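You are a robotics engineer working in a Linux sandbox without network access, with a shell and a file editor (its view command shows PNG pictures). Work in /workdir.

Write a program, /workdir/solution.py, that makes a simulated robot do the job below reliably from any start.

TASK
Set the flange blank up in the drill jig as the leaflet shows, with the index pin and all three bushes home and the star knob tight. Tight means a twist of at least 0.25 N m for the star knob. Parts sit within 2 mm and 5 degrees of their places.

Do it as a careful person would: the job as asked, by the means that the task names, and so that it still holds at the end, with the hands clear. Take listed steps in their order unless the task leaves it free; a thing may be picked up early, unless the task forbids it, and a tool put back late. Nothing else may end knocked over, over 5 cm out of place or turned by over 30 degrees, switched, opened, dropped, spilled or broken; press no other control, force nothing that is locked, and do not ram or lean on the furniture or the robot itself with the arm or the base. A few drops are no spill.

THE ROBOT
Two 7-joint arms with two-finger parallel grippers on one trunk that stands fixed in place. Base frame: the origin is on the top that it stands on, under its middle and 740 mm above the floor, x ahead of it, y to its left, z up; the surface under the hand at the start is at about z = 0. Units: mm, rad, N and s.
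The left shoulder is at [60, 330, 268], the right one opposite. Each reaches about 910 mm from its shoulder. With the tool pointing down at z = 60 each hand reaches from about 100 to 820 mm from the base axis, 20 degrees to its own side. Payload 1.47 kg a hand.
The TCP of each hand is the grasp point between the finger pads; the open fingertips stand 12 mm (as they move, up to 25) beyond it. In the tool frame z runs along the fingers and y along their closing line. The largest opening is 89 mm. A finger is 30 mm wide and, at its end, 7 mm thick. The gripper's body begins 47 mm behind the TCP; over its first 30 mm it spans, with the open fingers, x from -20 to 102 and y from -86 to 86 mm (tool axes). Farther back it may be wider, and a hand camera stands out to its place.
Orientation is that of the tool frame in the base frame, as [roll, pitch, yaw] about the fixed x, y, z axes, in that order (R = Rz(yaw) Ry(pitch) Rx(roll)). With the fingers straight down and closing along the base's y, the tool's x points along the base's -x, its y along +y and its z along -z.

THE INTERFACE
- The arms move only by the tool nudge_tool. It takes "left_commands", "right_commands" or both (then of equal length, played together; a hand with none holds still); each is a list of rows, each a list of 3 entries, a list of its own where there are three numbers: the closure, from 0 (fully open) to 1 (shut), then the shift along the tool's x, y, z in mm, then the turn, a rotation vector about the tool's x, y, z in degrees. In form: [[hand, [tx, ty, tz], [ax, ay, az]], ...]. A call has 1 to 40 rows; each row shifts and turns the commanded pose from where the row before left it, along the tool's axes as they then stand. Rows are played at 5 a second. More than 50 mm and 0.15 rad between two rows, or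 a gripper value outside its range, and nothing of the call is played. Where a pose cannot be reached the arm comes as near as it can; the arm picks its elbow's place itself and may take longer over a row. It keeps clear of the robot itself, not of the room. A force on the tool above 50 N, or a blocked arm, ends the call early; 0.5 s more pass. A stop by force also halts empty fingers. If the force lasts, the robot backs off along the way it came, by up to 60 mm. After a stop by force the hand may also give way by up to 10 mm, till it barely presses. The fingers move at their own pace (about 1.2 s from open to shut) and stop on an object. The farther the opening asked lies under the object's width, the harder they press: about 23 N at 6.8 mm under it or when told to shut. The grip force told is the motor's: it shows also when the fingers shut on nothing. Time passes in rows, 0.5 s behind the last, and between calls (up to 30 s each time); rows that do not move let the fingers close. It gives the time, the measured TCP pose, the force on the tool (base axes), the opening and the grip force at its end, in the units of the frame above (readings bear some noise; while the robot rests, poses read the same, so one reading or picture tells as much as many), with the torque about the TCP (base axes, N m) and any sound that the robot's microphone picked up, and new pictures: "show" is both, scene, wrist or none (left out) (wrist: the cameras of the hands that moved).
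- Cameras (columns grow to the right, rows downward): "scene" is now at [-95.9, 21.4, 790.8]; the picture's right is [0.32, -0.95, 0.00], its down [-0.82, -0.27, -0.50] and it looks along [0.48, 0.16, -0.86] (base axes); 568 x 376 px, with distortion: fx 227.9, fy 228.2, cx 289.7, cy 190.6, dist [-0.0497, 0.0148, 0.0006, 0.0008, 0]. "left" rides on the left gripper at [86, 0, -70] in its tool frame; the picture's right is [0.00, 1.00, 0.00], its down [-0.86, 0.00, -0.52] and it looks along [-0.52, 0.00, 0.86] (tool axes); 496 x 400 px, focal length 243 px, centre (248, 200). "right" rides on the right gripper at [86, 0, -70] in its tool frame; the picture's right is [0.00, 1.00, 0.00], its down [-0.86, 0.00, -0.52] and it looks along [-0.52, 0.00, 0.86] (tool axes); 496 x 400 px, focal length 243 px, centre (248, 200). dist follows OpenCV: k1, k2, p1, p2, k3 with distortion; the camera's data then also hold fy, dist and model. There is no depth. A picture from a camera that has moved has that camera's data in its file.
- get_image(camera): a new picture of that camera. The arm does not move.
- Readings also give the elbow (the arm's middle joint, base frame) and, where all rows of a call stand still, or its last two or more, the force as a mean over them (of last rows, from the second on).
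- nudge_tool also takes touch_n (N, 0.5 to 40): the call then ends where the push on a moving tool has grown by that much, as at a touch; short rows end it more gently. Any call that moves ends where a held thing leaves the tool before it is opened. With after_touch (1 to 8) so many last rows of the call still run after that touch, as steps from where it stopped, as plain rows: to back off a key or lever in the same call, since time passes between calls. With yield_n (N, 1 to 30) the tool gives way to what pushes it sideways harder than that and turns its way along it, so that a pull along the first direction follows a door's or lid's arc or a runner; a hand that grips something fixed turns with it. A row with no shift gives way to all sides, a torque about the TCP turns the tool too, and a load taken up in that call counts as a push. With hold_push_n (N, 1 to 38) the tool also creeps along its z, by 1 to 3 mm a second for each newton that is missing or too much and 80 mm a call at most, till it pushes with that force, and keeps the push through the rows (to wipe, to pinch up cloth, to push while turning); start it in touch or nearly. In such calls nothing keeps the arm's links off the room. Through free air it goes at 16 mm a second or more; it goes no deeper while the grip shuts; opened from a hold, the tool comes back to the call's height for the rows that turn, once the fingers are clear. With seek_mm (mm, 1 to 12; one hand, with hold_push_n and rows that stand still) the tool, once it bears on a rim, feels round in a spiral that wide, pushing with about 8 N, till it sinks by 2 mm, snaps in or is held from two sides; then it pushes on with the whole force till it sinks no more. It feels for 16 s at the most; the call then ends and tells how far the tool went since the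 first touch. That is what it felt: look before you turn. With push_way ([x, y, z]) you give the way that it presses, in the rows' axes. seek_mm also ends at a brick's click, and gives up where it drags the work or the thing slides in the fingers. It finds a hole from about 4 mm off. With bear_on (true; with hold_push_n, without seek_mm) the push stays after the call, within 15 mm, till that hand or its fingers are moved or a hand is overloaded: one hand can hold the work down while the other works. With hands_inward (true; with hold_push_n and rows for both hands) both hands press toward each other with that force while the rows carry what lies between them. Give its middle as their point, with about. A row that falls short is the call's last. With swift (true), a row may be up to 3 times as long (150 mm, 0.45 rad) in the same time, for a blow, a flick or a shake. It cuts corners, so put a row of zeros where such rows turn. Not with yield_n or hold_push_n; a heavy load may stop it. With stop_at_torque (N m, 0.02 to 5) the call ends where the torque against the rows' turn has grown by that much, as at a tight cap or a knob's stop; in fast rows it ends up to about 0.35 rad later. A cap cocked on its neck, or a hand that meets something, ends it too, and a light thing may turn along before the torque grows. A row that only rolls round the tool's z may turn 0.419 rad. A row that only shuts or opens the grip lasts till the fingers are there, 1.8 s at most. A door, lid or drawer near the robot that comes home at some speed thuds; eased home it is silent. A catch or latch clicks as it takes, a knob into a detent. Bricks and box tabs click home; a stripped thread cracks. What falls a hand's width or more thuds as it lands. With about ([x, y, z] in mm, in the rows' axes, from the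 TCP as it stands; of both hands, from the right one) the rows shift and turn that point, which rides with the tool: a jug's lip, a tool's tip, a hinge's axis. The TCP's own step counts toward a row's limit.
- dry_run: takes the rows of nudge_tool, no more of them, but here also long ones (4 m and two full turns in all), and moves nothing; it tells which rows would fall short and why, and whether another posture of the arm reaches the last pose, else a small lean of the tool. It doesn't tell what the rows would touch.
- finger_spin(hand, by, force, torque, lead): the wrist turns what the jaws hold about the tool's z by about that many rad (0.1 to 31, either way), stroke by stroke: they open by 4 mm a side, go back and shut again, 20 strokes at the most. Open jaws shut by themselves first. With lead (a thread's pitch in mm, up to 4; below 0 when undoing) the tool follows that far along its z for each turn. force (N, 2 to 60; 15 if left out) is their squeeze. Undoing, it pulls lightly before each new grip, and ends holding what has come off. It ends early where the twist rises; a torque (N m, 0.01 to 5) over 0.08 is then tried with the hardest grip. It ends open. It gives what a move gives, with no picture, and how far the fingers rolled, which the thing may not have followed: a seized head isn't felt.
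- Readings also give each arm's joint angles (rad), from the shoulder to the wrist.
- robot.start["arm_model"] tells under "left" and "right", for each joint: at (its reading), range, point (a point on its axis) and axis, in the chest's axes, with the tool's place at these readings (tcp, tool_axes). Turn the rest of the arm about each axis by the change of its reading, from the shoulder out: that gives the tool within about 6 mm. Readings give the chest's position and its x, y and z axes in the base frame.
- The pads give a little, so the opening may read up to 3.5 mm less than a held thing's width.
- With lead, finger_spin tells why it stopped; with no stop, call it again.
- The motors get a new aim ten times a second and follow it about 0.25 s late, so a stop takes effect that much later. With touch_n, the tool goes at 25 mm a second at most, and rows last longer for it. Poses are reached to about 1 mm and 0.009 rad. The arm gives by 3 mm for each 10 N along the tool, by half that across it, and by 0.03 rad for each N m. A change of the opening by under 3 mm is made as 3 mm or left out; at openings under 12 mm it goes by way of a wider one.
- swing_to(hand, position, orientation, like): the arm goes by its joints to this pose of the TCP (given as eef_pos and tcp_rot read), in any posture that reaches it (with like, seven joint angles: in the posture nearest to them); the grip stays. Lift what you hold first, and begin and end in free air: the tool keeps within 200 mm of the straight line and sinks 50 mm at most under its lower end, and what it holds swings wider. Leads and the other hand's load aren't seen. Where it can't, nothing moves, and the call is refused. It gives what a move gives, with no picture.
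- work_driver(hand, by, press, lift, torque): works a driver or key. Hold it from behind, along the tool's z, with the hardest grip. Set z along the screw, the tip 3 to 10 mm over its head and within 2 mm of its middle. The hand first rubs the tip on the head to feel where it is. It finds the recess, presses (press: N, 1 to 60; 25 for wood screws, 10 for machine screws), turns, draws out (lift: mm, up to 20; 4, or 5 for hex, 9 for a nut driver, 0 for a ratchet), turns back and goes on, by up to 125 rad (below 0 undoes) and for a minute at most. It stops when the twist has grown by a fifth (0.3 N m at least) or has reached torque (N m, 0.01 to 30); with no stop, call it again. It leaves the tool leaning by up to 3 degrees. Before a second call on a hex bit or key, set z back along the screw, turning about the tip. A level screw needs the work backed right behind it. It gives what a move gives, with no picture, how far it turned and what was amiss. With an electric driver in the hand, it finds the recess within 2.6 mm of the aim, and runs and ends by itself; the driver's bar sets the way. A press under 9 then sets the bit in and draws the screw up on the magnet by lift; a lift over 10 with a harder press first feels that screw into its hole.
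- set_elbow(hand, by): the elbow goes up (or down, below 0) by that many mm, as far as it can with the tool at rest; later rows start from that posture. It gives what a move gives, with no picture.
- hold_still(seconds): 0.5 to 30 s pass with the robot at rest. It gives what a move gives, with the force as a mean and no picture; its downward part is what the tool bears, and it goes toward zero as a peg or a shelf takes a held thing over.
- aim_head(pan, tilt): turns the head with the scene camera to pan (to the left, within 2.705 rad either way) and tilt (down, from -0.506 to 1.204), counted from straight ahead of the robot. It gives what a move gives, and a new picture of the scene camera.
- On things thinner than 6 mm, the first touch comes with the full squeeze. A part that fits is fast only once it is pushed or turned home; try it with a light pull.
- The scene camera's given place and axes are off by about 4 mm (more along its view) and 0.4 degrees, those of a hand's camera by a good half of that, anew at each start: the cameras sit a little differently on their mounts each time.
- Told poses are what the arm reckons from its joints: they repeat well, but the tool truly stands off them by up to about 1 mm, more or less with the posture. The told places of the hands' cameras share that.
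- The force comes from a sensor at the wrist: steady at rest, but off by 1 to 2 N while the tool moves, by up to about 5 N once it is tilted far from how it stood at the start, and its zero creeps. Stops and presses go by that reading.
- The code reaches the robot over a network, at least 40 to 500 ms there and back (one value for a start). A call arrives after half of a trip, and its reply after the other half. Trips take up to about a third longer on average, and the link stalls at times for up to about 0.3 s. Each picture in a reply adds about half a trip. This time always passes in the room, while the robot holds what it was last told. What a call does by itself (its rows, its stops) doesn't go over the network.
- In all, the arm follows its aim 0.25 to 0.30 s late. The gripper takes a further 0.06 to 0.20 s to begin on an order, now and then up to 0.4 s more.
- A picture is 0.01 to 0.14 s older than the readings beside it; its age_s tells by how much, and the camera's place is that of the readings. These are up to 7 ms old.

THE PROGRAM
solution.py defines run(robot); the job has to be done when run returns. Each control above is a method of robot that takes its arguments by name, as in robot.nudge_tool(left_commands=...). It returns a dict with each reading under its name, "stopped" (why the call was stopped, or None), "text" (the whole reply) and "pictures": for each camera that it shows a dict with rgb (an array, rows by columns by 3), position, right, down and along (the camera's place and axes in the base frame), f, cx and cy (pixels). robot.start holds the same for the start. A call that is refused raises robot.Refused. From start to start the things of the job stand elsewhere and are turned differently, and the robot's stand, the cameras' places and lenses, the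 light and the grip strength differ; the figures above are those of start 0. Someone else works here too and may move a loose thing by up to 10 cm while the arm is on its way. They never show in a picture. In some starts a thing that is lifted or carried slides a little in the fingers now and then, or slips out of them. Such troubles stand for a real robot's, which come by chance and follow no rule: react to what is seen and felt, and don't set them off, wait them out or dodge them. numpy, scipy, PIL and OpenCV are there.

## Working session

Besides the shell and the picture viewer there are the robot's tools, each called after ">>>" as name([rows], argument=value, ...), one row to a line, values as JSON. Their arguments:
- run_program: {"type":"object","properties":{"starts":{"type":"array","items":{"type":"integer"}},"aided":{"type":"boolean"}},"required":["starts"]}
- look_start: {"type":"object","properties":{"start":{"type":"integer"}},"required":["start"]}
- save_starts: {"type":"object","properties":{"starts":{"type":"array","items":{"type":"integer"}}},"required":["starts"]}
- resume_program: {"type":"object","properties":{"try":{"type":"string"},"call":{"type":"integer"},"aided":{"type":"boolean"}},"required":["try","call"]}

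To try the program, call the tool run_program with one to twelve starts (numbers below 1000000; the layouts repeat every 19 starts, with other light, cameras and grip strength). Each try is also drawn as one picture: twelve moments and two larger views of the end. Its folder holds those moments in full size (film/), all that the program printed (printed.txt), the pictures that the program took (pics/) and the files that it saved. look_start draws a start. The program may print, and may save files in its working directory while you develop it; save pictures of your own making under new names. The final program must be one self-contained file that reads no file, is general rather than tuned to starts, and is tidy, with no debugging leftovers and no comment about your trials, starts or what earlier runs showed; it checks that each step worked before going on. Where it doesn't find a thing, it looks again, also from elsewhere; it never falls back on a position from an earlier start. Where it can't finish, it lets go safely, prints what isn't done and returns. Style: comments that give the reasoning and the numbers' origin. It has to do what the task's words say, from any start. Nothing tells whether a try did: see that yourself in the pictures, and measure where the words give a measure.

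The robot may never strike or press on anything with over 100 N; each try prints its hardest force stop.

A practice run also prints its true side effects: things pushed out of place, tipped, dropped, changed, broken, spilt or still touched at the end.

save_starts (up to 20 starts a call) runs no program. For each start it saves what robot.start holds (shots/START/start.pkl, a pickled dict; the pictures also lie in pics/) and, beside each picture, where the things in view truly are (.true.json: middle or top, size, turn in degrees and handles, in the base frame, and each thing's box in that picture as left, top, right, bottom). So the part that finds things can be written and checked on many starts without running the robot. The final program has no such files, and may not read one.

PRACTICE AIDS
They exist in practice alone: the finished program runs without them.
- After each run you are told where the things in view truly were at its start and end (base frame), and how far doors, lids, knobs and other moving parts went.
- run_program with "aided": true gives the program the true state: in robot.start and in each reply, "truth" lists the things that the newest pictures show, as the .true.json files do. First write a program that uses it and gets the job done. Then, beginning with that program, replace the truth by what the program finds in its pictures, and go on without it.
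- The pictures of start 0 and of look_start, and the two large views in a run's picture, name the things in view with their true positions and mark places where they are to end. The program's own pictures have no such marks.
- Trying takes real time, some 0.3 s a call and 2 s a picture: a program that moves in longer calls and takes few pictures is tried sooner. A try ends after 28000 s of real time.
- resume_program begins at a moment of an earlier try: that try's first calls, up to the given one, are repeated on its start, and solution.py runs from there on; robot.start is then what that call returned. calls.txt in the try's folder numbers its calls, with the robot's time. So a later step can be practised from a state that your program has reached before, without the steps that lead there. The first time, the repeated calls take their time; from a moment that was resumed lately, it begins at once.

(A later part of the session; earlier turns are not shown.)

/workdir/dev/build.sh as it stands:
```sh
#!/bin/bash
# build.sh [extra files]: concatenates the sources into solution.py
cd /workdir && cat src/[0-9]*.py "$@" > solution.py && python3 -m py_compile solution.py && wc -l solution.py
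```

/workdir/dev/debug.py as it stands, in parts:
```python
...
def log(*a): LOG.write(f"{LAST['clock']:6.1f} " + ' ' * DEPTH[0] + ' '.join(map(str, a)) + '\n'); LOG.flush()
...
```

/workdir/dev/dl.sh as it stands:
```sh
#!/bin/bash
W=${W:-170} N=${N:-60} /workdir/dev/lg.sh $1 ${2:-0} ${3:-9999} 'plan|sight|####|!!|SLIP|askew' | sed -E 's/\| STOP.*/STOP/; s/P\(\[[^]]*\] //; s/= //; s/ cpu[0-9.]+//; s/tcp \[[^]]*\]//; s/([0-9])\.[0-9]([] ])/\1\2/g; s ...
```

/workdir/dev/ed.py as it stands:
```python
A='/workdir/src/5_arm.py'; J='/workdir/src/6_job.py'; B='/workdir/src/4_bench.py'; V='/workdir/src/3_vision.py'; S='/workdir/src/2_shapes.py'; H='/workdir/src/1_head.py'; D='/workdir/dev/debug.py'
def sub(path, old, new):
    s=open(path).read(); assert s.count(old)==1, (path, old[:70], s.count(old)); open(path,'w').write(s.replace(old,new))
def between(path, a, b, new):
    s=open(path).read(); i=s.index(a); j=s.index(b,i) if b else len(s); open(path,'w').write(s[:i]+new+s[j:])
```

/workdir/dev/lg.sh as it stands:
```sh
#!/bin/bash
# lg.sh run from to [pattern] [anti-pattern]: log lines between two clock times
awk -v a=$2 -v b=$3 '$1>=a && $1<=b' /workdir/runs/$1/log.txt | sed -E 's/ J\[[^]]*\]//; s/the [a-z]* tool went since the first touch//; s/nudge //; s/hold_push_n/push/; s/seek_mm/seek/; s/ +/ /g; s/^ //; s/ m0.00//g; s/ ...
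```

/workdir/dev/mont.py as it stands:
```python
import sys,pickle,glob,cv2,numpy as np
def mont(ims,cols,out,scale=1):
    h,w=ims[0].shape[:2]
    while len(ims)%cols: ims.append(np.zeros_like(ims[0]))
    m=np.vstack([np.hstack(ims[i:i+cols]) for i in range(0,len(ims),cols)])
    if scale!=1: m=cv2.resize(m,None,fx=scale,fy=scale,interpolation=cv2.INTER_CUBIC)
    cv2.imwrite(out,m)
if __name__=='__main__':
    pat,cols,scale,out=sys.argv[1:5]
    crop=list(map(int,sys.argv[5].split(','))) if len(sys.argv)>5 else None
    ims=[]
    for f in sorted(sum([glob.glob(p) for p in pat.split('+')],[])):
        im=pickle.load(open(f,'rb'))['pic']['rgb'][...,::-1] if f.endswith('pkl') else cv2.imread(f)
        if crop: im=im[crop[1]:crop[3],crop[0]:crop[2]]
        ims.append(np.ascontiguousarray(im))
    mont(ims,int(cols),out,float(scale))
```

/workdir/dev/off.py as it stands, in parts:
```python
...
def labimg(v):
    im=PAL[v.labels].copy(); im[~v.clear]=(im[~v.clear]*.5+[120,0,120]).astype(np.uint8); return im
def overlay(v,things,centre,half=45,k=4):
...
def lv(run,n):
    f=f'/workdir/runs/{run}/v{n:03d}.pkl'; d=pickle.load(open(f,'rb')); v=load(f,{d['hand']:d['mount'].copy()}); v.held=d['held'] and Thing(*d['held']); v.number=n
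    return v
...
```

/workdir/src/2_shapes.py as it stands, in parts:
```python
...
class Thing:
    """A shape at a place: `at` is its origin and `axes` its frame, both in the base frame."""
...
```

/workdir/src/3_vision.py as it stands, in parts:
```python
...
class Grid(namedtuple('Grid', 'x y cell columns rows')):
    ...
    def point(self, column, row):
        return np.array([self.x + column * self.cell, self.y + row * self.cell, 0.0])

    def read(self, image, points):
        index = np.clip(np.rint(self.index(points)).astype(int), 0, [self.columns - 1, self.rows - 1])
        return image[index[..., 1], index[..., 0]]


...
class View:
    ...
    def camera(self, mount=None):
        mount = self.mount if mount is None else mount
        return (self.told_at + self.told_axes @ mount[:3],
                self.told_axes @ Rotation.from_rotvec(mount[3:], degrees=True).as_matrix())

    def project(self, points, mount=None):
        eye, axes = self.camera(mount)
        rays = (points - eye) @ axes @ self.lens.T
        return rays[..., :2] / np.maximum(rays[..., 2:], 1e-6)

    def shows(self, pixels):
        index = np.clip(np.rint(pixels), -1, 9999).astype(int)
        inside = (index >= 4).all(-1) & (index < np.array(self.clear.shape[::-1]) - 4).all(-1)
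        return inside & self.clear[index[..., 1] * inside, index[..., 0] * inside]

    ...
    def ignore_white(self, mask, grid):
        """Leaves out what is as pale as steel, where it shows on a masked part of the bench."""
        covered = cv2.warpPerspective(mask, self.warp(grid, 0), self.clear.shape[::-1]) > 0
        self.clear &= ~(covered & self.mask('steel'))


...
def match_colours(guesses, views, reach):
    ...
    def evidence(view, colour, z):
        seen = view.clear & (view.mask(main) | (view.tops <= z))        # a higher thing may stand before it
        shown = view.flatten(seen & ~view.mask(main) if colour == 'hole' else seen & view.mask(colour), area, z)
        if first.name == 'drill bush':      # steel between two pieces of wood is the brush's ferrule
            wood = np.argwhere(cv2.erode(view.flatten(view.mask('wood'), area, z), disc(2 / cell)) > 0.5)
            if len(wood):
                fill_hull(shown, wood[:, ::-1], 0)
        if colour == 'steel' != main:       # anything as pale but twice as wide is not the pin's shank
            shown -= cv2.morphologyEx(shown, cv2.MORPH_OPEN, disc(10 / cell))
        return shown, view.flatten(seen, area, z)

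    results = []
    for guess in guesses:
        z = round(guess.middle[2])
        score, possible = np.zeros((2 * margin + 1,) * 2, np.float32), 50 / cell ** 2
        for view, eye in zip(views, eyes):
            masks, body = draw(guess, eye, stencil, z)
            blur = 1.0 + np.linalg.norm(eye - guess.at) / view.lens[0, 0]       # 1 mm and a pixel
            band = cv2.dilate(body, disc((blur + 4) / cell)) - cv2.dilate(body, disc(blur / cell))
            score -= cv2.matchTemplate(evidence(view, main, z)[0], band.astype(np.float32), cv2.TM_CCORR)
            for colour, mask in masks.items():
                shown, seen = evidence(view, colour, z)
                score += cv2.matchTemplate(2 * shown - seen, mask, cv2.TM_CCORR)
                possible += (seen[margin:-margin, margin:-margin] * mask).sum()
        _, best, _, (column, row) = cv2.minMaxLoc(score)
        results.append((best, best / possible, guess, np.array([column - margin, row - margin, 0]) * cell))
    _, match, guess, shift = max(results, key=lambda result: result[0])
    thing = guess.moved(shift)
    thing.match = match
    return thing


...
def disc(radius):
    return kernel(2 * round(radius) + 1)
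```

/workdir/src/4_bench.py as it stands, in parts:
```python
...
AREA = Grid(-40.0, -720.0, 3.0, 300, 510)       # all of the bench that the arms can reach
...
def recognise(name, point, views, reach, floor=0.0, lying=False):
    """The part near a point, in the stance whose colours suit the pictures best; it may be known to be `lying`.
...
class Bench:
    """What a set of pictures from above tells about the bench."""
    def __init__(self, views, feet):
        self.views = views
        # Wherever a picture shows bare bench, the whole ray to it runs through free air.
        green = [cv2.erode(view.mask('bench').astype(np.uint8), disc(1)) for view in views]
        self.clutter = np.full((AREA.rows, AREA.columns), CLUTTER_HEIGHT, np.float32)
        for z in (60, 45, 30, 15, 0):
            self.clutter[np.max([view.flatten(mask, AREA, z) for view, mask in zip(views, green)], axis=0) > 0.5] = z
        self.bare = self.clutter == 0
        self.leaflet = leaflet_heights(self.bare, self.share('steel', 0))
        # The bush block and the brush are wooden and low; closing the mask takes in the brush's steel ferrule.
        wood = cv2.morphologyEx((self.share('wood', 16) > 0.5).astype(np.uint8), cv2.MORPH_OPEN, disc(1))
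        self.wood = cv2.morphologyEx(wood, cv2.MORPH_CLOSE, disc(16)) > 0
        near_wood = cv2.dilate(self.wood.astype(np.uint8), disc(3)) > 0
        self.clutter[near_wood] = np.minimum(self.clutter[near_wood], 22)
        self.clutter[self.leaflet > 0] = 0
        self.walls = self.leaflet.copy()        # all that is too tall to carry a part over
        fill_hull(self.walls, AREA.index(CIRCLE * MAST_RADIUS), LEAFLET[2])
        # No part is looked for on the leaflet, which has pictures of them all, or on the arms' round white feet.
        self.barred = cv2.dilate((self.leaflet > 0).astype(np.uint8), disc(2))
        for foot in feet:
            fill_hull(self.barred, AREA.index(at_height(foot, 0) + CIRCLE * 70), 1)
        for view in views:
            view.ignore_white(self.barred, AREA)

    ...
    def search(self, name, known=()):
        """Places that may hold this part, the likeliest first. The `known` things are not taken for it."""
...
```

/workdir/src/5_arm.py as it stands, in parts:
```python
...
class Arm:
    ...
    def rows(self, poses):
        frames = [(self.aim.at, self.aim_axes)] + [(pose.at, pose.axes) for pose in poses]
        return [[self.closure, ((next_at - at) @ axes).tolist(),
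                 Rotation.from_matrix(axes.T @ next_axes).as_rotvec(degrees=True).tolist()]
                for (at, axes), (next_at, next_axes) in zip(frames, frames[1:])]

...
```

```bash
cd /workdir; cat > dev/e1.py <<'E'
exec(open('/workdir/dev/ed.py').read())
sub(V,"        if colour == 'steel' != main:       # anything as pale but twice as wide is not the pin's shank","        if (first.name, colour) == ('index pin', 'steel'):      # anything as pale but twice as wide is not its shank")
E
python3 dev/e1.py; cat > dev/t_a.py <<'E'
exec(open('/workdir/dev/off.py').read())
vs=[lv('026_start27',n) for n in range(1,9)]; rows=[]
for p in ([418,142,12],[195,-107,12],[187,204,12]):
    p=np.array(p,float); near=sorted((v for v in vs if v.shows(v.project(p))),key=lambda v:np.linalg.norm(v.camera()[0]-p))[:3]; r=[]
    for v in near:
        u=np.rint(v.project(p)).astype(int); r.append(overlay(v,[],p,half=16,k=6)); r.append(cv2.resize(labimg(v)[u[1]-16:u[1]+16,u[0]-16:u[0]+16],(192,192),interpolation=0))
    rows.append(np.hstack(r+[r[0]*0]*(6-len(r))))
v=lv('026_start38',1); 
cv2.imwrite('pics/a.png',np.hstack([np.vstack(rows),np.vstack([v.raw[...,::-1],np.zeros((176,496,3),np.uint8)])]))
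print(v.project(np.array([-50,680,10.])))
E
python3 dev/t_a.py
```

```text
[483.86 155.02]
```

View /workdir/pics/a.png

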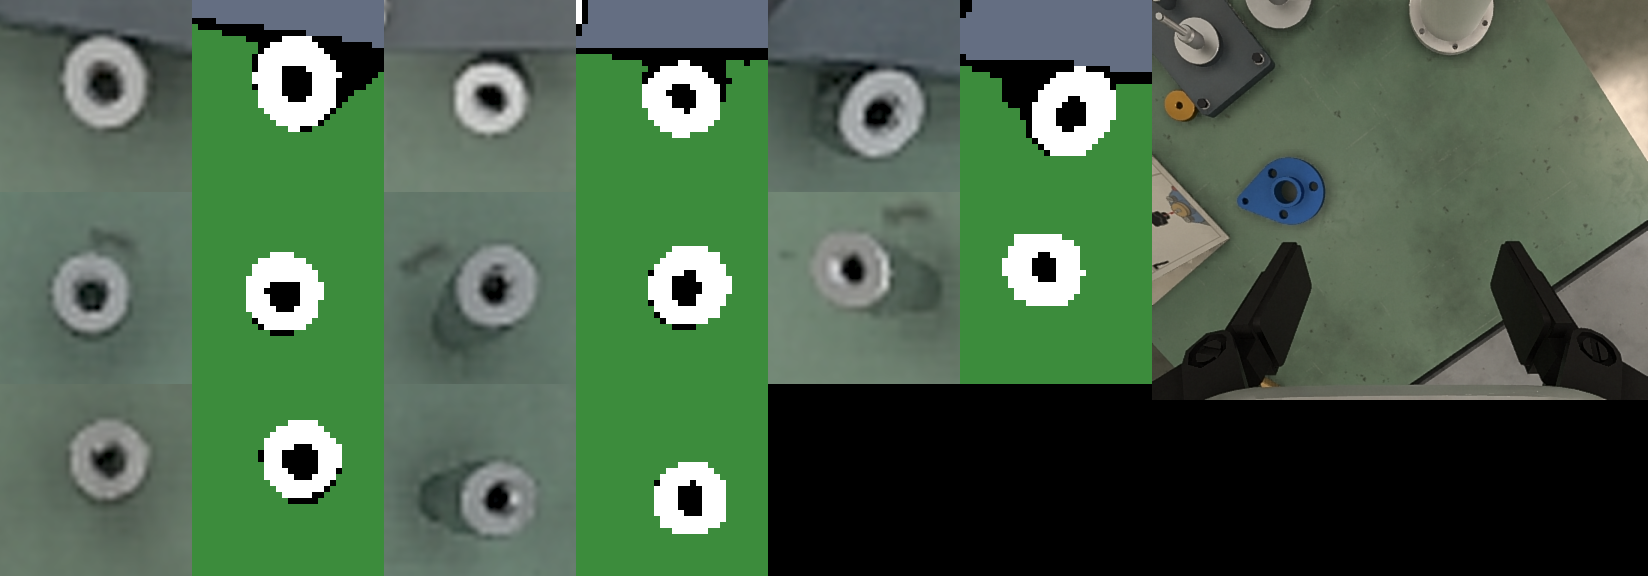

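```bash
cd /workdir; cat > dev/e1.py <<'E'
exec(open('/workdir/dev/ed.py').read())
sub(V,'''            score -= cv2.matchTemplate(evidence(view, main, z)[0], band.astype(np.float32), cv2.TM_CCORR)
''','''            votes = -cv2.matchTemplate(evidence(view, main, z)[0], band.astype(np.float32), cv2.TM_CCORR)
''')
sub(V,'''                score += cv2.matchTemplate(2 * shown - seen, mask, cv2.TM_CCORR)
                possible += (seen[margin:-margin, margin:-margin] * mask).sum()
''','''                votes += cv2.matchTemplate(2 * shown - seen, mask, cv2.TM_CCORR)
                possible += (seen[margin:-margin, margin:-margin] * mask).sum()
            # An uncalibrated camera misplaces things by about 4 mm, so its votes mostly count that far round.
            score += votes if view.mount.any() else 0.2 * votes + 0.8 * cv2.dilate(votes, disc(4 / cell))
''')
sub(B,'''        # No part is looked for on the leaflet, which has pictures of them all, or on the arms' round white feet.
        self.barred = cv2.dilate((self.leaflet > 0).astype(np.uint8), disc(2))
''','''        # No part is looked for on the leaflet, which has pictures of them all, on the arms' round white feet, or
        # behind the robot, where the bench ends.
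        self.barred = cv2.dilate((self.leaflet > 0).astype(np.uint8), disc(2))
        self.barred[:, :round(-AREA.x / AREA.cell)] = 1
''')
E
python3 dev/e1.py;  python3 dev/t_sv.py '02[26]*' | cut -c1-150; python3 dev/t_sv.py '01[6-9]*' | cut -c1-150
```

```text
63 surveys
start25/1: jig 0.52
start28/1: jig 0.55
start29/29: MISS index pin pin -1.00>0.34@295,-66
start33/1: jig 0.54
start35/1: jig 0.54
start38/1: [t90 0.89]
start43/39: [t90 0.83]
start17/1: [t180 0.63]
start17/40: [t180 0.56]
start28/1: jig 0.55
start38/1: [t90 0.88]
start38/37: [t90 0.85] STANCE bush 180/82 [t180 0.56]
start38/60: STANCE bush 180/82 [t180 0.55]
start38/84: STANCE bush 180/82 [t180 0.61]
start38/94: STANCE bush 180/82 [t180 0.55]
start38/112: [t180 0.56]
start38/122: STANCE bush 180/82 [t180 0.59]
start38/130: STANCE bush 180/82 [t180 0.61]
start43/166: [t180 0.25] bush 0.25
start43/186: [t180 0.34] bush 0.34
34 surveys
start25/1: jig 0.53
start29/51: [t180 0.48]
start38/1: [t90 0.89]
start49/1: washer 0.34
start55/1: [t180 0.63]
start59/1: jig 0.53
start74/1: STANCE bush 180/82 [t180 0.62]
start74/42: [t75 0.84]
start74/50: [t75 0.89]
start74/59: [t75 0.89]
start74/67: [t75 0.85]
start74/75: [t75 0.89]
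start74/83: [t75 0.88]
start74/91: [t75 0.83]
```

```bash
cd /workdir; dev/build.sh dev/debug.py; ls runs/026_start13 | grep -v '^[vx][0-9]'
```

```text
1581 solution.py
calls.txt
film
film.png
log.txt
pics
printed.txt
solution.py
```

>>> run_program(starts=[27,26,43,38,100,101,102,103,104,105], aided=true)

```text
start 27: the program ran to its end; ended at 888 s after 431 calls; force stops 0; side effects: none; picture: runs/027_start27/film.png
truly, at the start (base frame, mm): flange blank middle [437.0, 318.0, 15.0], turned 34.0 degrees; jig plate middle [261.0, 502.0, 13.0], turned 178.0 degrees; drill bush middle [418.0, 142.0, 12.0], turned -143.0 degrees; drill bush middle [195.0, -107.0, 12.0], turned -167.0 degrees; drill bush middle [187.0, 204.0, 12.0], turned 60.0 degrees; index pin middle [498.0, 162.0, 22.0], turned -46.0 degrees; clamp washer middle [332.0, -159.0, 5.0], turned 99.0 degrees; star knob middle [288.0, -76.0, 14.0], turned 153.0 degrees; bush block middle [410.0, -70.0, 11.0], turned -90.0 degrees; flange jig leaflet middle [629.0, 200.0, 133.0], turned -90.0 degrees
truly, at the end (base frame, mm): flange blank middle [340.0, 200.0, 41.0], turned 5.0 degrees; jig plate middle [340.0, 184.0, 49.0], turned -90.0 degrees; drill bush middle [340.0, 239.0, 48.0], turned -54.0 degrees; drill bush middle [374.0, 181.0, 48.0], turned 132.0 degrees; drill bush middle [306.0, 181.0, 48.0], turned 27.0 degrees; index pin middle [340.0, 126.0, 44.0], turned 146.0 degrees; clamp washer middle [299.0, 246.0, 39.0], turned 11.0 degrees; star knob middle [340.0, 200.0, 85.0], turned 14.0 degrees
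Setback: no hand can get at the index pin.
Setback: the index pin slipped out of the fingers.
Setback: the index pin slipped out of the fingers.
Setback: the right hand did not arrive: out of reach.
Setback: the right hand did not arrive: out of reach.
Setback: the left hand did not arrive: out of reach.
Setback: the left hand did not arrive: out of reach.
Setback: the star knob does not go in.
The jig is set up and the star knob is tight.
clock 887.9

start 26: the program ran to its end; ended at 537 s after 226 calls; force stops 0; side effects: none; picture: runs/027_start26/film.png
truly, at the start (base frame, mm): flange blank middle [195.0, 187.0, 15.0], turned -134.0 degrees; jig plate middle [403.0, 257.0, 13.0], turned 70.0 degrees; drill bush middle [501.0, -159.0, 12.0], turned -74.0 degrees; drill bush middle [471.0, -308.0, 12.0], turned 58.0 degrees; drill bush middle [279.0, -174.0, 12.0], turned -176.0 degrees; index pin middle [334.0, -79.0, 22.0], turned 155.0 degrees; clamp washer middle [445.0, 52.0, 5.0], turned 26.0 degrees; star knob middle [237.0, -109.0, 14.0], turned -10.0 degrees; flange jig leaflet middle [611.0, 113.0, 133.0], turned -89.0 degrees; bush block middle [410.0, -220.0, 11.0], turned -90.0 degrees
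truly, at the end (base frame, mm): jig plate middle [340.0, 33.0, 49.0], turned -90.0 degrees; drill bush middle [340.0, 89.0, 48.0], turned 121.0 degrees; drill bush middle [306.0, 30.0, 48.0], turned 28.0 degrees; drill bush middle [374.0, 30.0, 48.0], turned 80.0 degrees; index pin middle [340.0, -24.0, 44.0], turned 152.0 degrees; clamp washer middle [341.0, 50.0, 67.0], turned 11.0 degrees; star knob middle [340.0, 50.0, 85.0], turned -142.0 degrees
Setback: the drill bush does not stand as it did.
The jig is set up and the star knob is tight.
clock 536.6

start 43: the program ran to its end; ended at 529 s after 210 calls; force stops 0; side effects: none; picture: runs/027_start43/film.png
truly, at the start (base frame, mm): flange blank middle [192.0, 288.0, 15.0], turned -46.0 degrees; jig plate middle [465.0, 530.0, 13.0], turned 118.0 degrees; drill bush middle [308.0, -43.0, 12.0], turned 53.0 degrees; drill bush middle [145.0, 174.0, 12.0], turned 76.0 degrees; drill bush middle [257.0, 2.0, 12.0], turned 23.0 degrees; index pin middle [210.0, 12.0, 22.0], turned 90.0 degrees; clamp washer middle [305.0, 65.0, 5.0], turned -24.0 degrees; star knob middle [319.0, -210.0, 14.0], turned 12.0 degrees; bush block middle [410.0, -70.0, 11.0], turned -90.0 degrees; flange jig leaflet middle [593.0, 130.0, 133.0], turned -98.0 degrees; sealed tin middle [650.0, -330.0, 35.0], turned -102.0 degrees
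truly, at the end (base frame, mm): jig plate middle [340.0, 184.0, 49.0], turned -90.0 degrees; drill bush middle [340.0, 239.0, 48.0], turned -54.0 degrees; drill bush middle [306.0, 181.0, 48.0], turned 24.0 degrees; drill bush middle [374.0, 180.0, 48.0], turned -53.0 degrees; index pin middle [340.0, 126.0, 44.0], turned 118.0 degrees; clamp washer middle [341.0, 200.0, 66.0], turned -7.0 degrees; star knob middle [340.0, 200.0, 85.0], turned 138.0 degrees
The jig is set up and the star knob is tight.
clock 529.0

start 38: the program ran to its end; ended at 506 s after 226 calls; force stops 0; side effects: none; picture: runs/027_start38/film.png
truly, at the start (base frame, mm): flange blank middle [253.0, 158.0, 15.0], turned -47.0 degrees; jig plate middle [443.0, 390.0, 13.0], turned -25.0 degrees; drill bush middle [584.0, -144.0, 12.0], turned 88.0 degrees; drill bush middle [495.0, -13.0, 10.0], turned 91.0 degrees; drill bush middle [200.0, -3.0, 12.0], turned -114.0 degrees; index pin middle [498.0, 77.0, 22.0], turned 100.0 degrees; clamp washer middle [480.0, 189.0, 5.0], turned 124.0 degrees; star knob middle [250.0, -93.0, 14.0], turned 124.0 degrees; flange jig leaflet middle [668.0, 189.0, 133.0], turned -87.0 degrees; bush block middle [441.0, -77.0, 11.0], turned -88.0 degrees
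truly, at the end (base frame, mm): jig plate middle [390.0, 133.0, 49.0], turned -90.0 degrees; drill bush middle [390.0, 189.0, 48.0], turned -166.0 degrees; drill bush middle [356.0, 131.0, 48.0], turned 74.0 degrees; drill bush middle [424.0, 130.0, 48.0], turned 112.0 degrees; index pin middle [390.0, 76.0, 44.0], turned 91.0 degrees; clamp washer middle [390.0, 150.0, 66.0], turned 146.0 degrees; star knob middle [390.0, 150.0, 85.0], turned 169.0 degrees
The jig is set up and the star knob is tight.
clock 505.8

start 100: the program ran to its end; ended at 537 s after 217 calls; force stops 0; side effects: none; picture: runs/027_start100/film.png
truly, at the start (base frame, mm): flange blank middle [192.0, 288.0, 15.0], turned -46.0 degrees; jig plate middle [465.0, 530.0, 13.0], turned 118.0 degrees; drill bush middle [308.0, -43.0, 12.0], turned 53.0 degrees; drill bush middle [145.0, 174.0, 12.0], turned 76.0 degrees; drill bush middle [257.0, 2.0, 12.0], turned 23.0 degrees; index pin middle [210.0, 12.0, 22.0], turned 90.0 degrees; clamp washer middle [305.0, 65.0, 5.0], turned -24.0 degrees; star knob middle [319.0, -210.0, 14.0], turned 12.0 degrees; flange jig leaflet middle [593.0, 130.0, 133.0], turned -98.0 degrees; bush block middle [410.0, -70.0, 11.0], turned -90.0 degrees
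truly, at the end (base frame, mm): jig plate middle [340.0, 184.0, 49.0], turned -90.0 degrees; drill bush middle [340.0, 239.0, 48.0], turned -53.0 degrees; drill bush middle [306.0, 181.0, 48.0], turned 52.0 degrees; drill bush middle [374.0, 180.0, 48.0], turned -52.0 degrees; index pin middle [340.0, 126.0, 44.0], turned 119.0 degrees; clamp washer middle [341.0, 200.0, 66.0], turned -8.0 degrees; star knob middle [340.0, 200.0, 85.0], turned 139.0 degrees
The jig is set up and the star knob is tight.
clock 536.5

start 101: the program ran to its end; ended at 686 s after 272 calls; force stops 0; side effects: none; picture: runs/027_start101/film.png
truly, at the start (base frame, mm): flange blank middle [212.0, 231.0, 15.0], turned 19.0 degrees; jig plate middle [409.0, 77.0, 13.0], turned -34.0 degrees; drill bush middle [489.0, -70.0, 12.0], turned -23.0 degrees; drill bush middle [276.0, -173.0, 12.0], turned 51.0 degrees; drill bush middle [531.0, -198.0, 12.0], turned -104.0 degrees; index pin middle [364.0, -203.0, 22.0], turned 67.0 degrees; clamp washer middle [243.0, 29.0, 5.0], turned -45.0 degrees; star knob middle [133.0, -236.0, 14.0], turned 169.0 degrees; bush block middle [460.0, -320.0, 11.0], turned -90.0 degrees; flange jig leaflet middle [669.0, -17.0, 133.0], turned -87.0 degrees
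truly, at the end (base frame, mm): jig plate middle [390.0, -66.0, 49.0], turned -90.0 degrees; drill bush middle [357.0, -69.0, 48.0], turned -88.0 degrees; drill bush middle [424.0, -69.0, 48.0], turned -55.0 degrees; drill bush middle [390.0, -11.0, 48.0], turned -179.0 degrees; index pin middle [390.0, -124.0, 44.0], turned 79.0 degrees; clamp washer middle [390.0, -50.0, 67.0], turned -30.0 degrees; star knob middle [390.0, -50.0, 85.0], turned -117.0 degrees
Setback: the drill bush slipped out of the fingers.
The jig is set up and the star knob is tight.
clock 685.9

start 102: the program ran to its end; ended at 512 s after 210 calls; force stops 0; side effects: none; picture: runs/027_start102/film.png
truly, at the start (base frame, mm): flange blank middle [195.0, 187.0, 15.0], turned -134.0 degrees; jig plate middle [403.0, 257.0, 13.0], turned 70.0 degrees; drill bush middle [501.0, -159.0, 12.0], turned -74.0 degrees; drill bush middle [471.0, -308.0, 12.0], turned 58.0 degrees; drill bush middle [279.0, -174.0, 12.0], turned -176.0 degrees; index pin middle [334.0, -79.0, 22.0], turned 155.0 degrees; clamp washer middle [445.0, 52.0, 5.0], turned 26.0 degrees; star knob middle [237.0, -109.0, 14.0], turned -10.0 degrees; bush block middle [410.0, -220.0, 11.0], turned -90.0 degrees; flange jig leaflet middle [611.0, 113.0, 133.0], turned -89.0 degrees
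truly, at the end (base frame, mm): jig plate middle [340.0, 34.0, 49.0], turned -90.0 degrees; drill bush middle [373.0, 31.0, 48.0], turned -44.0 degrees; drill bush middle [340.0, 89.0, 48.0], turned 147.0 degrees; drill bush middle [306.0, 31.0, 48.0], turned 124.0 degrees; index pin middle [340.0, -24.0, 44.0], turned 160.0 degrees; clamp washer middle [339.0, 50.0, 66.0], turned 21.0 degrees; star knob middle [340.0, 50.0, 85.0], turned 35.0 degrees
The jig is set up and the star knob is tight.
clock 511.6

start 103: the program ran to its end; ended at 608 s after 263 calls; force stops 0; side effects: none; picture: runs/027_start103/film.png
truly, at the start (base frame, mm): flange blank middle [437.0, 318.0, 15.0], turned 34.0 degrees; jig plate middle [261.0, 502.0, 13.0], turned 178.0 degrees; drill bush middle [418.0, 142.0, 12.0], turned -143.0 degrees; drill bush middle [195.0, -107.0, 12.0], turned -167.0 degrees; drill bush middle [187.0, 204.0, 12.0], turned 60.0 degrees; index pin middle [498.0, 162.0, 22.0], turned -46.0 degrees; clamp washer middle [332.0, -159.0, 5.0], turned 99.0 degrees; star knob middle [288.0, -76.0, 14.0], turned 153.0 degrees; bush block middle [410.0, -70.0, 11.0], turned -90.0 degrees; flange jig leaflet middle [629.0, 200.0, 133.0], turned -90.0 degrees; chip brush middle [638.0, 675.0, 6.0], turned -72.0 degrees
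truly, at the end (base frame, mm): flange blank middle [340.0, 200.0, 41.0], turned 4.0 degrees; jig plate middle [340.0, 183.0, 49.0], turned -90.0 degrees; drill bush middle [374.0, 181.0, 48.0], turned -93.0 degrees; drill bush middle [340.0, 239.0, 48.0], turned 83.0 degrees; drill bush middle [306.0, 180.0, 48.0], turned 105.0 degrees; index pin middle [340.0, 126.0, 44.0], turned -63.0 degrees; clamp washer middle [341.0, 200.0, 66.0], turned 129.0 degrees; star knob middle [340.0, 200.0, 85.0], turned -99.0 degrees
Setback: no hand can get at the index pin.
The jig is set up and the star knob is tight.
clock 608.4

start 104: the program ran to its end; ended at 616 s after 252 calls; force stops 0; side effects: none; picture: runs/027_start104/film.png
truly, at the start (base frame, mm): flange blank middle [118.0, 189.0, 15.0], turned 175.0 degrees; jig plate middle [378.0, 471.0, 13.0], turned -43.0 degrees; drill bush middle [271.0, 21.0, 12.0], turned 178.0 degrees; drill bush middle [111.0, 97.0, 12.0], turned 20.0 degrees; drill bush middle [525.0, -173.0, 12.0], turned 110.0 degrees; index pin middle [296.0, -189.0, 22.0], turned 157.0 degrees; clamp washer middle [395.0, 67.0, 5.0], turned 50.0 degrees; star knob middle [253.0, -37.0, 14.0], turned 142.0 degrees; bush block middle [360.0, -120.0, 11.0], turned -90.0 degrees; flange jig leaflet middle [569.0, 126.0, 133.0], turned -90.0 degrees
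truly, at the end (base frame, mm): jig plate middle [290.0, 133.0, 49.0], turned -90.0 degrees; drill bush middle [323.0, 130.0, 48.0], turned -122.0 degrees; drill bush middle [256.0, 130.0, 48.0], turned -155.0 degrees; drill bush middle [289.0, 189.0, 48.0], turned -144.0 degrees; index pin middle [290.0, 76.0, 44.0], turned -171.0 degrees; clamp washer middle [291.0, 150.0, 66.0], turned 57.0 degrees; star knob middle [290.0, 150.0, 85.0], turned -15.0 degrees; chip brush middle [588.0, 625.0, 6.0], turned -72.0 degrees
Setback: the drill bush does not stand as it did.
The jig is set up and the star knob is tight.
clock 615.4

start 105: the program ran to its end; ended at 625 s after 266 calls; force stops 0; side effects: none; picture: runs/027_start105/film.png
truly, at the start (base frame, mm): flange blank middle [131.0, 95.0, 15.0], turned -140.0 degrees; jig plate middle [229.0, 407.0, 13.0], turned 120.0 degrees; drill bush middle [379.0, 57.0, 12.0], turned -128.0 degrees; drill bush middle [266.0, -205.0, 12.0], turned -52.0 degrees; drill bush middle [292.0, -61.0, 12.0], turned -47.0 degrees; index pin middle [285.0, -162.0, 22.0], turned 60.0 degrees; clamp washer middle [368.0, 234.0, 5.0], turned 152.0 degrees; flange jig leaflet middle [581.0, 41.0, 133.0], turned -89.0 degrees; bush block middle [360.0, -170.0, 11.0], turned -90.0 degrees; chip brush middle [588.0, 575.0, 6.0], turned -72.0 degrees
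truly, at the end (base frame, mm): jig plate middle [290.0, 83.0, 49.0], turned -90.0 degrees; drill bush middle [256.0, 80.0, 48.0], turned 82.0 degrees; drill bush middle [290.0, 139.0, 48.0], turned -112.0 degrees; drill bush middle [324.0, 80.0, 48.0], turned 133.0 degrees; index pin middle [290.0, 26.0, 44.0], turned 90.0 degrees; clamp washer middle [291.0, 100.0, 66.0], turned 122.0 degrees
Setback: the jig plate is not home.
The jig is set up and the star knob is tight.
clock 624.8
```

```bash
cd /workdir; grep -n 'insert L washer\|insert R washer' runs/027_start27/log.txt | head; T=$(grep -m1 'insert . washer' runs/027_start27/log.txt | awk '{print $1}'); N=75 W=150 dev/lg.sh 027_start27 $T 9999 '' 'look|fit \(|is_home True <(bush|pin)' | sed -E 's/([0-9])\.[0-9]([] ])/\1\2/g'
```

```text
(no output)
```

```bash
cd /workdir; T=$(grep -m1 'insert.*washer' runs/027_start27/log.txt | awk '{print $1}'); N=75 W=150 dev/lg.sh 027_start27 $T 9999 '.' 'look|fit \(|is_home True <(bush|pin)' | sed -E 's/([0-9])\.[0-9]([] ])/\1\2/g'
```

```text
533 . R 1 [332 -159 24] w45 F[-0 0 0] 
533 = fetch R cpu0.8
533 > insert R washer
536 . R 11 [340 199 149] w45 F[0 0 -1] 
537 = check_grip <washer [0 -0 28] y-15 t179.8> tcp [340 199 150] TRUE [340 200 126] y127 t0 
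539 . SLIP R [341 202 127] w9 row 3 (right hand): the held thing left the tool
539 !! insert the clamp washer slipped out of the fingers
540 . R 1 [340 202 126] w26 F[0 0 0] 
541 . R 2 [340 201 172] w26 F[0 0 -0] 
542 = is_home False <washer [339 203 64] y-90 m0.20>off[-0 2 2]TRUE [336 208 79] y128 t90 
546 . R 12 [351 172 150] w88 F[0 0 0] 
547 = is_home False <washer [340 200 61] y-90 m0.20>off[0 0 -0]TRUE [336 208 79] y128 t90 
550 . R 12 [368 211 149] w88 F[0 0 0] 
551 = is_home False <washer [339 202 64] y-90 m0.16>off[-0 2 2]TRUE [336 208 79] y128 t90 
555 . R 14 [329 227 150] w88 F[0 0 -0] 
556 = is_home True <washer [338 199 65] y-90 m0.61>off[-2 -0 3]TRUE [336 208 79] y128 t90 
556 > fetch star knob
556 = plan (R W(w39 p0 rNone) P([288 -75 36] y-90 p0) 61.50) 
559 . R 7 [288 -75 149] w61 F[0 0 0] 
561 = sight <knob [289 -76 0] y30 m0.88> TRUE [288 -76 14] y153 t0 
562 . R 3 [289 -77 69] w61 F[0 0 0] 
563 = sight <knob [288 -76 0] y32 m0.75> TRUE [288 -76 14] y153 t0 
563 > pick R <knob [288 -76 0] y32 m0.75> W(w39 p0 rNone)
564 . R 1 [289 -76 60] w61 F[0 0 0] 
566 . R 6 {touch_n: 6} [289 -76 37] w61 F[0 0 0] 
568 . R 1 [289 -76 37] w39 F[0 0 0] 
568 = fetch R 
568 > insert R knob
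571 . R 14 [339 201 149] w39 F[0 0 -0] 
572 = check_grip <knob [-1 0 36] y61 t179.9> tcp [339 200 150] TRUE [339 201 128] y-138 t0 
574 . R 3 [339 204 138] w39 F[-3 -2 18] 
574 !! insert the right hand did not arrive: out of reach
574 > set_down R
576 . R 7 [198 194 36] w39 F[0 0 2] 
576 !! set_down the right hand did not arrive: out of reach
576 > set_down R
577 . R 1 [198 199 46] w39 F[0 0 -0] 
579 . R 4 {touch_n: 3} [198 200 35] w39 F[0 0 0] | STOP row 4 (right hand): the force on the tool changed by as much as was asked
580 . R 1 [198 199 35] w54 F[0 0 0] 
581 . R 2 [197 198 80] w54 F[0 0 0] 
582 . R 2 [197 198 150] w54 F[0 0 0] 
582 > fetch star knob
588 . R 25 [280 -620 319] w54 F[0 0 0] 
588 = plan (L W(w39 p20 r20) P([201 192 35] y104 p20) 51.50) 
591 . L 12 [200 191 149] w51 F[-0 1 -0] 
592 = sight <knob [197 199 0] y50 m0.87> TRUE [198 199 14] y-135 t0 
593 . L 3 [199 191 70] w51 F[-0 1 -0] 
594 = sight <knob [197 200 0] y45 m0.55> TRUE [198 199 14] y-135 t0 
594 > pick L <knob [197 200 0] y45 m0.55> W(w39 p20 r20)
595 . L 1 [198 192 60] w51 F[-0 1 0] 
597 . L 7 {touch_n: 6} [199 192 34] w51 F[-0 1 0] 
599 . L 1 [199 192 34] w39 F[-0 1 0] 
599 > set_down L
603 . L 12 [198 73 46] w39 F[-0 1 -0] 
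604 . L 4 {touch_n: 3} [198 73 34] w39 F[-0 1 0] | STOP row 4 (left hand): the force on the tool changed by as much as was asked
606 . L 1 [198 72 34] w55 F[-0 1 0] 
608 . L 2 [198 72 80] w55 F[-0 1 0] 
608 = plan (L W(w39 p0 rNone) P([200 80 36] y74 p0) 61.50) 
609 . L 3 [199 79 150] w61 F[-0 1 -0] 
610 = sight <knob [198 80 0] y10 m0.88> TRUE [200 80 14] y-165 t0 
611 . L 3 [197 79 69] w61 F[-1 0 0] 
612 = sight <knob [199 81 0] y14 m0.75> TRUE [200 80 14] y-165 t0 
612 > pick L <knob [199 81 0] y14 m0.75> W(w39 p0 rNone)
613 . L 1 [199 81 60] w61 F[-1 1 0] 
615 . L 6 {touch_n: 6} [199 81 36] w61 F[-0 0 0] 
617 . L 1 [199 81 36] w39 F[-1 1 0] 
617 = fetch L cpu1.2
617 > insert L knob
623 . L 28 [339 200 149] w39 F[-1 0 -0] 
624 = check_grip <knob [1 -1 37] y-119 t179.9> tcp [338 199 149] TRUE [339 202 127] y15 t0 
625 . L 3 [343 198 137] w39 F[-5 0 25] 
625 !! insert the left hand did not arrive: out of reach
625 > set_down L
628 . L 8 [358 361 36] w39 F[-1 0 -0] 
628 !! set_down the left hand did not arrive: out of reach
```

```bash
cd /workdir; N=8 dev/lg.sh 027_start27 541 573 look | cut -c1-60; N=3 dev/lg.sh 027_start26 0 999 'check_grip <knob' | cut -c1-30;  cat > dev/t_a.py <<'E'
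exec(open('/workdir/dev/off.py').read())
import re
def last_before(run,pat):
    L=open(f'/workdir/runs/{run}/log.txt').read(); i=re.search(pat,L).start(); return int(re.findall(r'look v(\d+)',L[:i])[-1])
n=last_before('027_start27',r'is_home True <washer'); ims=[]
for run,k,c in (('027_start27',n,(340,200)),('027_start27',last_before('027_start27',r'check_grip +<knob'),(340,200)),('027_start26',last_before('027_start26',r'check_grip +<knob'),(340,50))):
    v=lv(run,k); ims.append(overlay(v,[(Thing('clamp washer',[*c,62]),'o')],(*c,70),half=110,k=2))
cv2.imwrite('pics/a.png',np.hstack(ims))
E
python3 dev/t_a.py
```

```text
542.4 . look v85 R P([340.4 202.0 171.9] y-165 p-1)
547.1 . look v86 R P([351.3 173.0 150.9] y112 p-0)
551.5 . look v87 R P([368.1 211.3 149.2] y-158 p0)
556.1 . look v88 R P([329.1 227.8 150.3] y-68 p-0)
561.0 . look v89 R P([288.7 -75.3 149.4] y-90 p0)
563.5 . look v90 R P([289.0 -77.5 69.7] y-90 p0)
572.8 . look v91 R P([339.2 200.9 150.2] y-18 p-0)
353.7 = check_grip <knob [-0.5
```

View /workdir/pics/a.png

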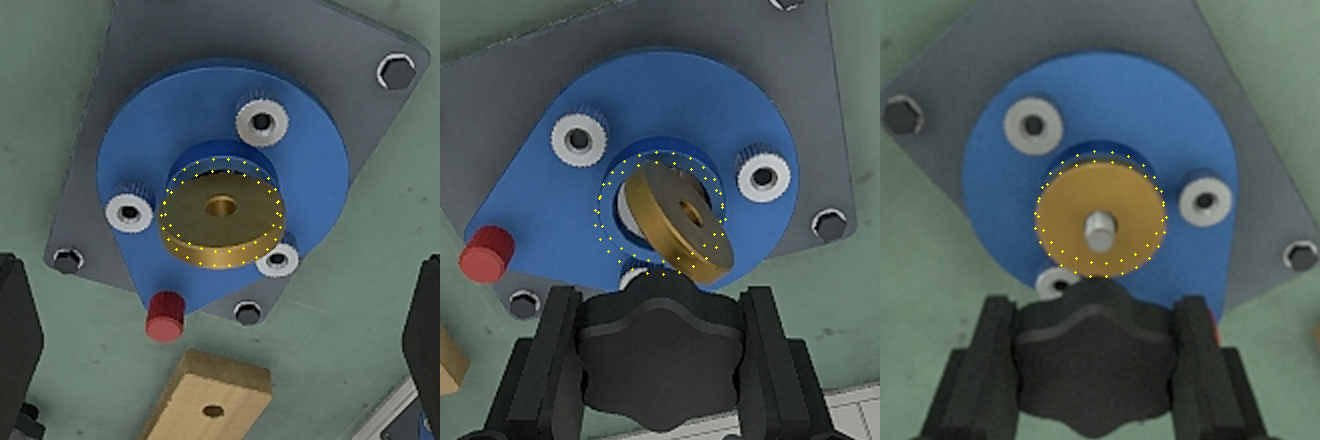

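```bash
cd /workdir; N=200 dev/dl.sh 027_start103 0 1000 | grep -B4 -A5 '!!' | cut -c1-130; echo; T=$(grep -m1 'insert.*plate' runs/027_start105/log.txt | awk '{print $1}'); N=24 W=170 dev/lg.sh 027_start105 $T 9999 '.' 'look|fit \(|is_home True <(bush|pin)'; for s in 26 104; do N=200 dev/dl.sh 027_start$s 0 1000 | grep -B2 -A1 '!!' | cut -c1-130; done; tail -30 runs/027_start105/log.txt | grep knob | cut -c1-200
```

```text
93 sight <plate [274 501 0] y180 m0.86> TRUE [261 502 13] y178 t0 
95 sight <plate [275 501 0] y177 m0.83> TRUE [261 502 13] y178 t0 
115 plan (L W(w17 p0 rNone) y15 p0) 39.50) 
125 sight <pin [543 172 7] y-168 t86 m0.70> TRUE [498 162 22] y-46 t0 
125 !! fetch no hand can get at the index pin
140 askew 22 <pin y-166 t52 m0.77> mid [511 166 17] lean-166 floor0 TRUE [498 162 22] y-46 t0
149 plan (L W(w17 p-41 r11) y-166 p-41) 39.50) 
169 plan (L W(w17 p0 rNone) y-90 p0) 39.50) 
172 sight <pin [417 322 7] y108 t86 m0.71> TRUE [412 342 9] y-161 t90 
172 plan (L W(w17 p-58 r28) y108 p-58) 39.50) 

135.7 . L 1 [321.3 400.0 37.5] w48.1 F[-0.6 -0.4 0.7] 
135.7 = fetch L cpu1.9
135.7 > insert L plate
143.1 . L 33 [291.1 99.3 149.4] w48.1 F[0.0 0.3 -2.9] 
144.1 = check_grip <plate [-2.4 -1.1 40.6] y-60.8 t179.9> tcp [291.1 99.7 149.4] TRUE [292 83 121] y-87.0 t3 
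145.7 . L 3 [287.8 98.9 102.0] w48.1 F[-0.4 -0.2 -3.1] 
149.0 . L 13 {push: 8, yield_n: 2} [289.2 100.1 80.9] a[0.3 -0.1 29.2] w48.1 F[1.8 2.3 3.1] 
152.3 . L 13 {push: 14, yield_n: 2} [289.6 99.9 75.8] a[0.4 -0.1 29.0] w48.1 F[-2.3 0.9 12.5] 
154.0 . L 1 [289.3 100.2 75.7] w64.4 F[-0.2 0.3 0.3] 
155.2 . L 2 [287.7 101.0 115.4] w64.4 F[0.3 0.1 0.2] 
156.1 = is_home False <plate [291.1 99.8 35.6] y-87.3 m0.86>off[-0.0 0.1 -0.4]TRUE [290 84 49] y-87.0 t0 
158.5 . L 6 [261.2 103.1 150.2] w88.8 F[0.3 0.1 0.2] 
159.5 = is_home False <plate [291.1 99.4 35.2] y-87.1 m0.97>off[-0.0 -0.3 -0.8]TRUE [290 84 49] y-87.0 t0 
163.2 . L 12 [288.5 69.0 150.5] w88.8 F[0.0 -0.1 -0.1] 
164.1 = is_home False <plate [290.8 99.8 35.9] y-87.3 m0.96>off[-0.4 0.0 -0.1]TRUE [290 84 49] y-87.0 t0 
167.9 . L 13 [321.5 97.9 150.2] w88.8 F[0.0 0.0 0.0] 
168.8 = is_home False <plate [291.1 99.8 36.3] y-87.3 m0.96>off[-0.0 -0.0 0.3]TRUE [290 84 49] y-87.0 t0 
172.5 . L 13 [293.1 129.9 150.1] w88.8 F[0.1 0.0 0.0] 
174.3 . L set_e 0 {by: 300} [293.5 129.8 150.0] w88.8 F[-0.1 0.0 -0.1] 
175.2 = is_home False <plate [290.7 99.8 35.8] y-87.1 m1.00>off[-0.5 0.0 -0.2]TRUE [290 84 49] y-87.0 t0 
175.2 !! check the jig plate is not home
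175.2 > fetch jig plate
175.2 > examine jig plate [291.1 99.8 0.0]
176.6 . L 1 [293.5 129.8 149.2] w88.8 F[-0.1 0.0 0.0] 
172 plan (R W(w20 p0 rNone) y-180 p0) 42) 
177 sight <bush [470 -307 0] m0.65> TRUE [471 -308 12] y58 t0 
179 !! sight the drill bush does not stand as it did
198 askew 33 <bush m0.74> mid [568 -335 11] lean0 floor0 TRUE [570 -336 12] y58 t0
258 plan (R W(w20 p0 rNone) y135 p0) 42) 
262 sight <bush [109 96 0] m0.62> TRUE [111 97 12] y20 t0 
264 !! sight the drill bush does not stand as it did
288 askew 42 <bush y-154 t73 m0.82> mid [155 126 11] lean-154 floor1 TRUE [157 128 10] y-58 t90
 433.4   > insert  R knob
 440.7    = check_grip  <knob [0.5 -0.9 36.2] y-57.9 t179.7 m0.00> tcp [290.9 99.8 150.3] TRUE [290 99 128] y-78.0 t1 
 618.7    = is_home True <knob [290.0 100.4 71.3] y-95.4 t0.0 m0.56>off[0.1 -0.0 0.3]TRUE [290 100 85] y-99.0 t0 
```

```bash
cd /workdir; N=8 dev/lg.sh 027_start103 115 141 look | cut -c1-60; cat > dev/t_a.py <<'E'
exec(open('/workdir/dev/off.py').read())
vs=[lv('027_start103',n) for n in range(1,9)]; b=Bench(vs,[np.array([60,330,0]),np.array([60,-330,0])]); ims=[]
ys,xs=np.nonzero(b.leaflet); print('leaflet x from',AREA.point(xs.min(),0), 'at y162:',AREA.point(np.nonzero(b.leaflet[int((162-AREA.y)/3)])[0].min(),0))
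for n in (21,22,23):
    v=lv('027_start103',n); v.ignore_white(b.barred,AREA); p=recognise('index pin',np.array([498,163,22.]),[v],40); print(p.middle,p.tilt,p.match)
    u=np.rint(v.project(np.array([500,165,20.]))).astype(int); l=np.pad(labimg(v),((60,60),(60,60),(0,0)))[u[1]:u[1]+120,u[0]:u[0]+120]
    ims.append(np.vstack([overlay(v,[(p,'o')],(500,165,20),half=60,k=3),cv2.resize(l,(360,360),interpolation=0)]))
cv2.imwrite('pics/a.png',np.hstack(ims))
E
python3 dev/t_a.py
```

```text
125.4 . look v21 L P([495.5 162.5 149.9] y15 p-0)
128.2 . look v22 L P([493.0 157.8 150.0] y20 p0)
140.8 . look v23 R P([491.5 164.7 148.2] y7 p0)
leaflet x from [ 527. -720.    0.] at y162: [ 527. -720.    0.]
[521.77 168.55   8.7 ] 86.0 0.7009938701554507
[520.98 171.72   8.7 ] 86.0 0.685961638369264
[524.15 162.21   8.7 ] 86.0 0.7512443045249488
```

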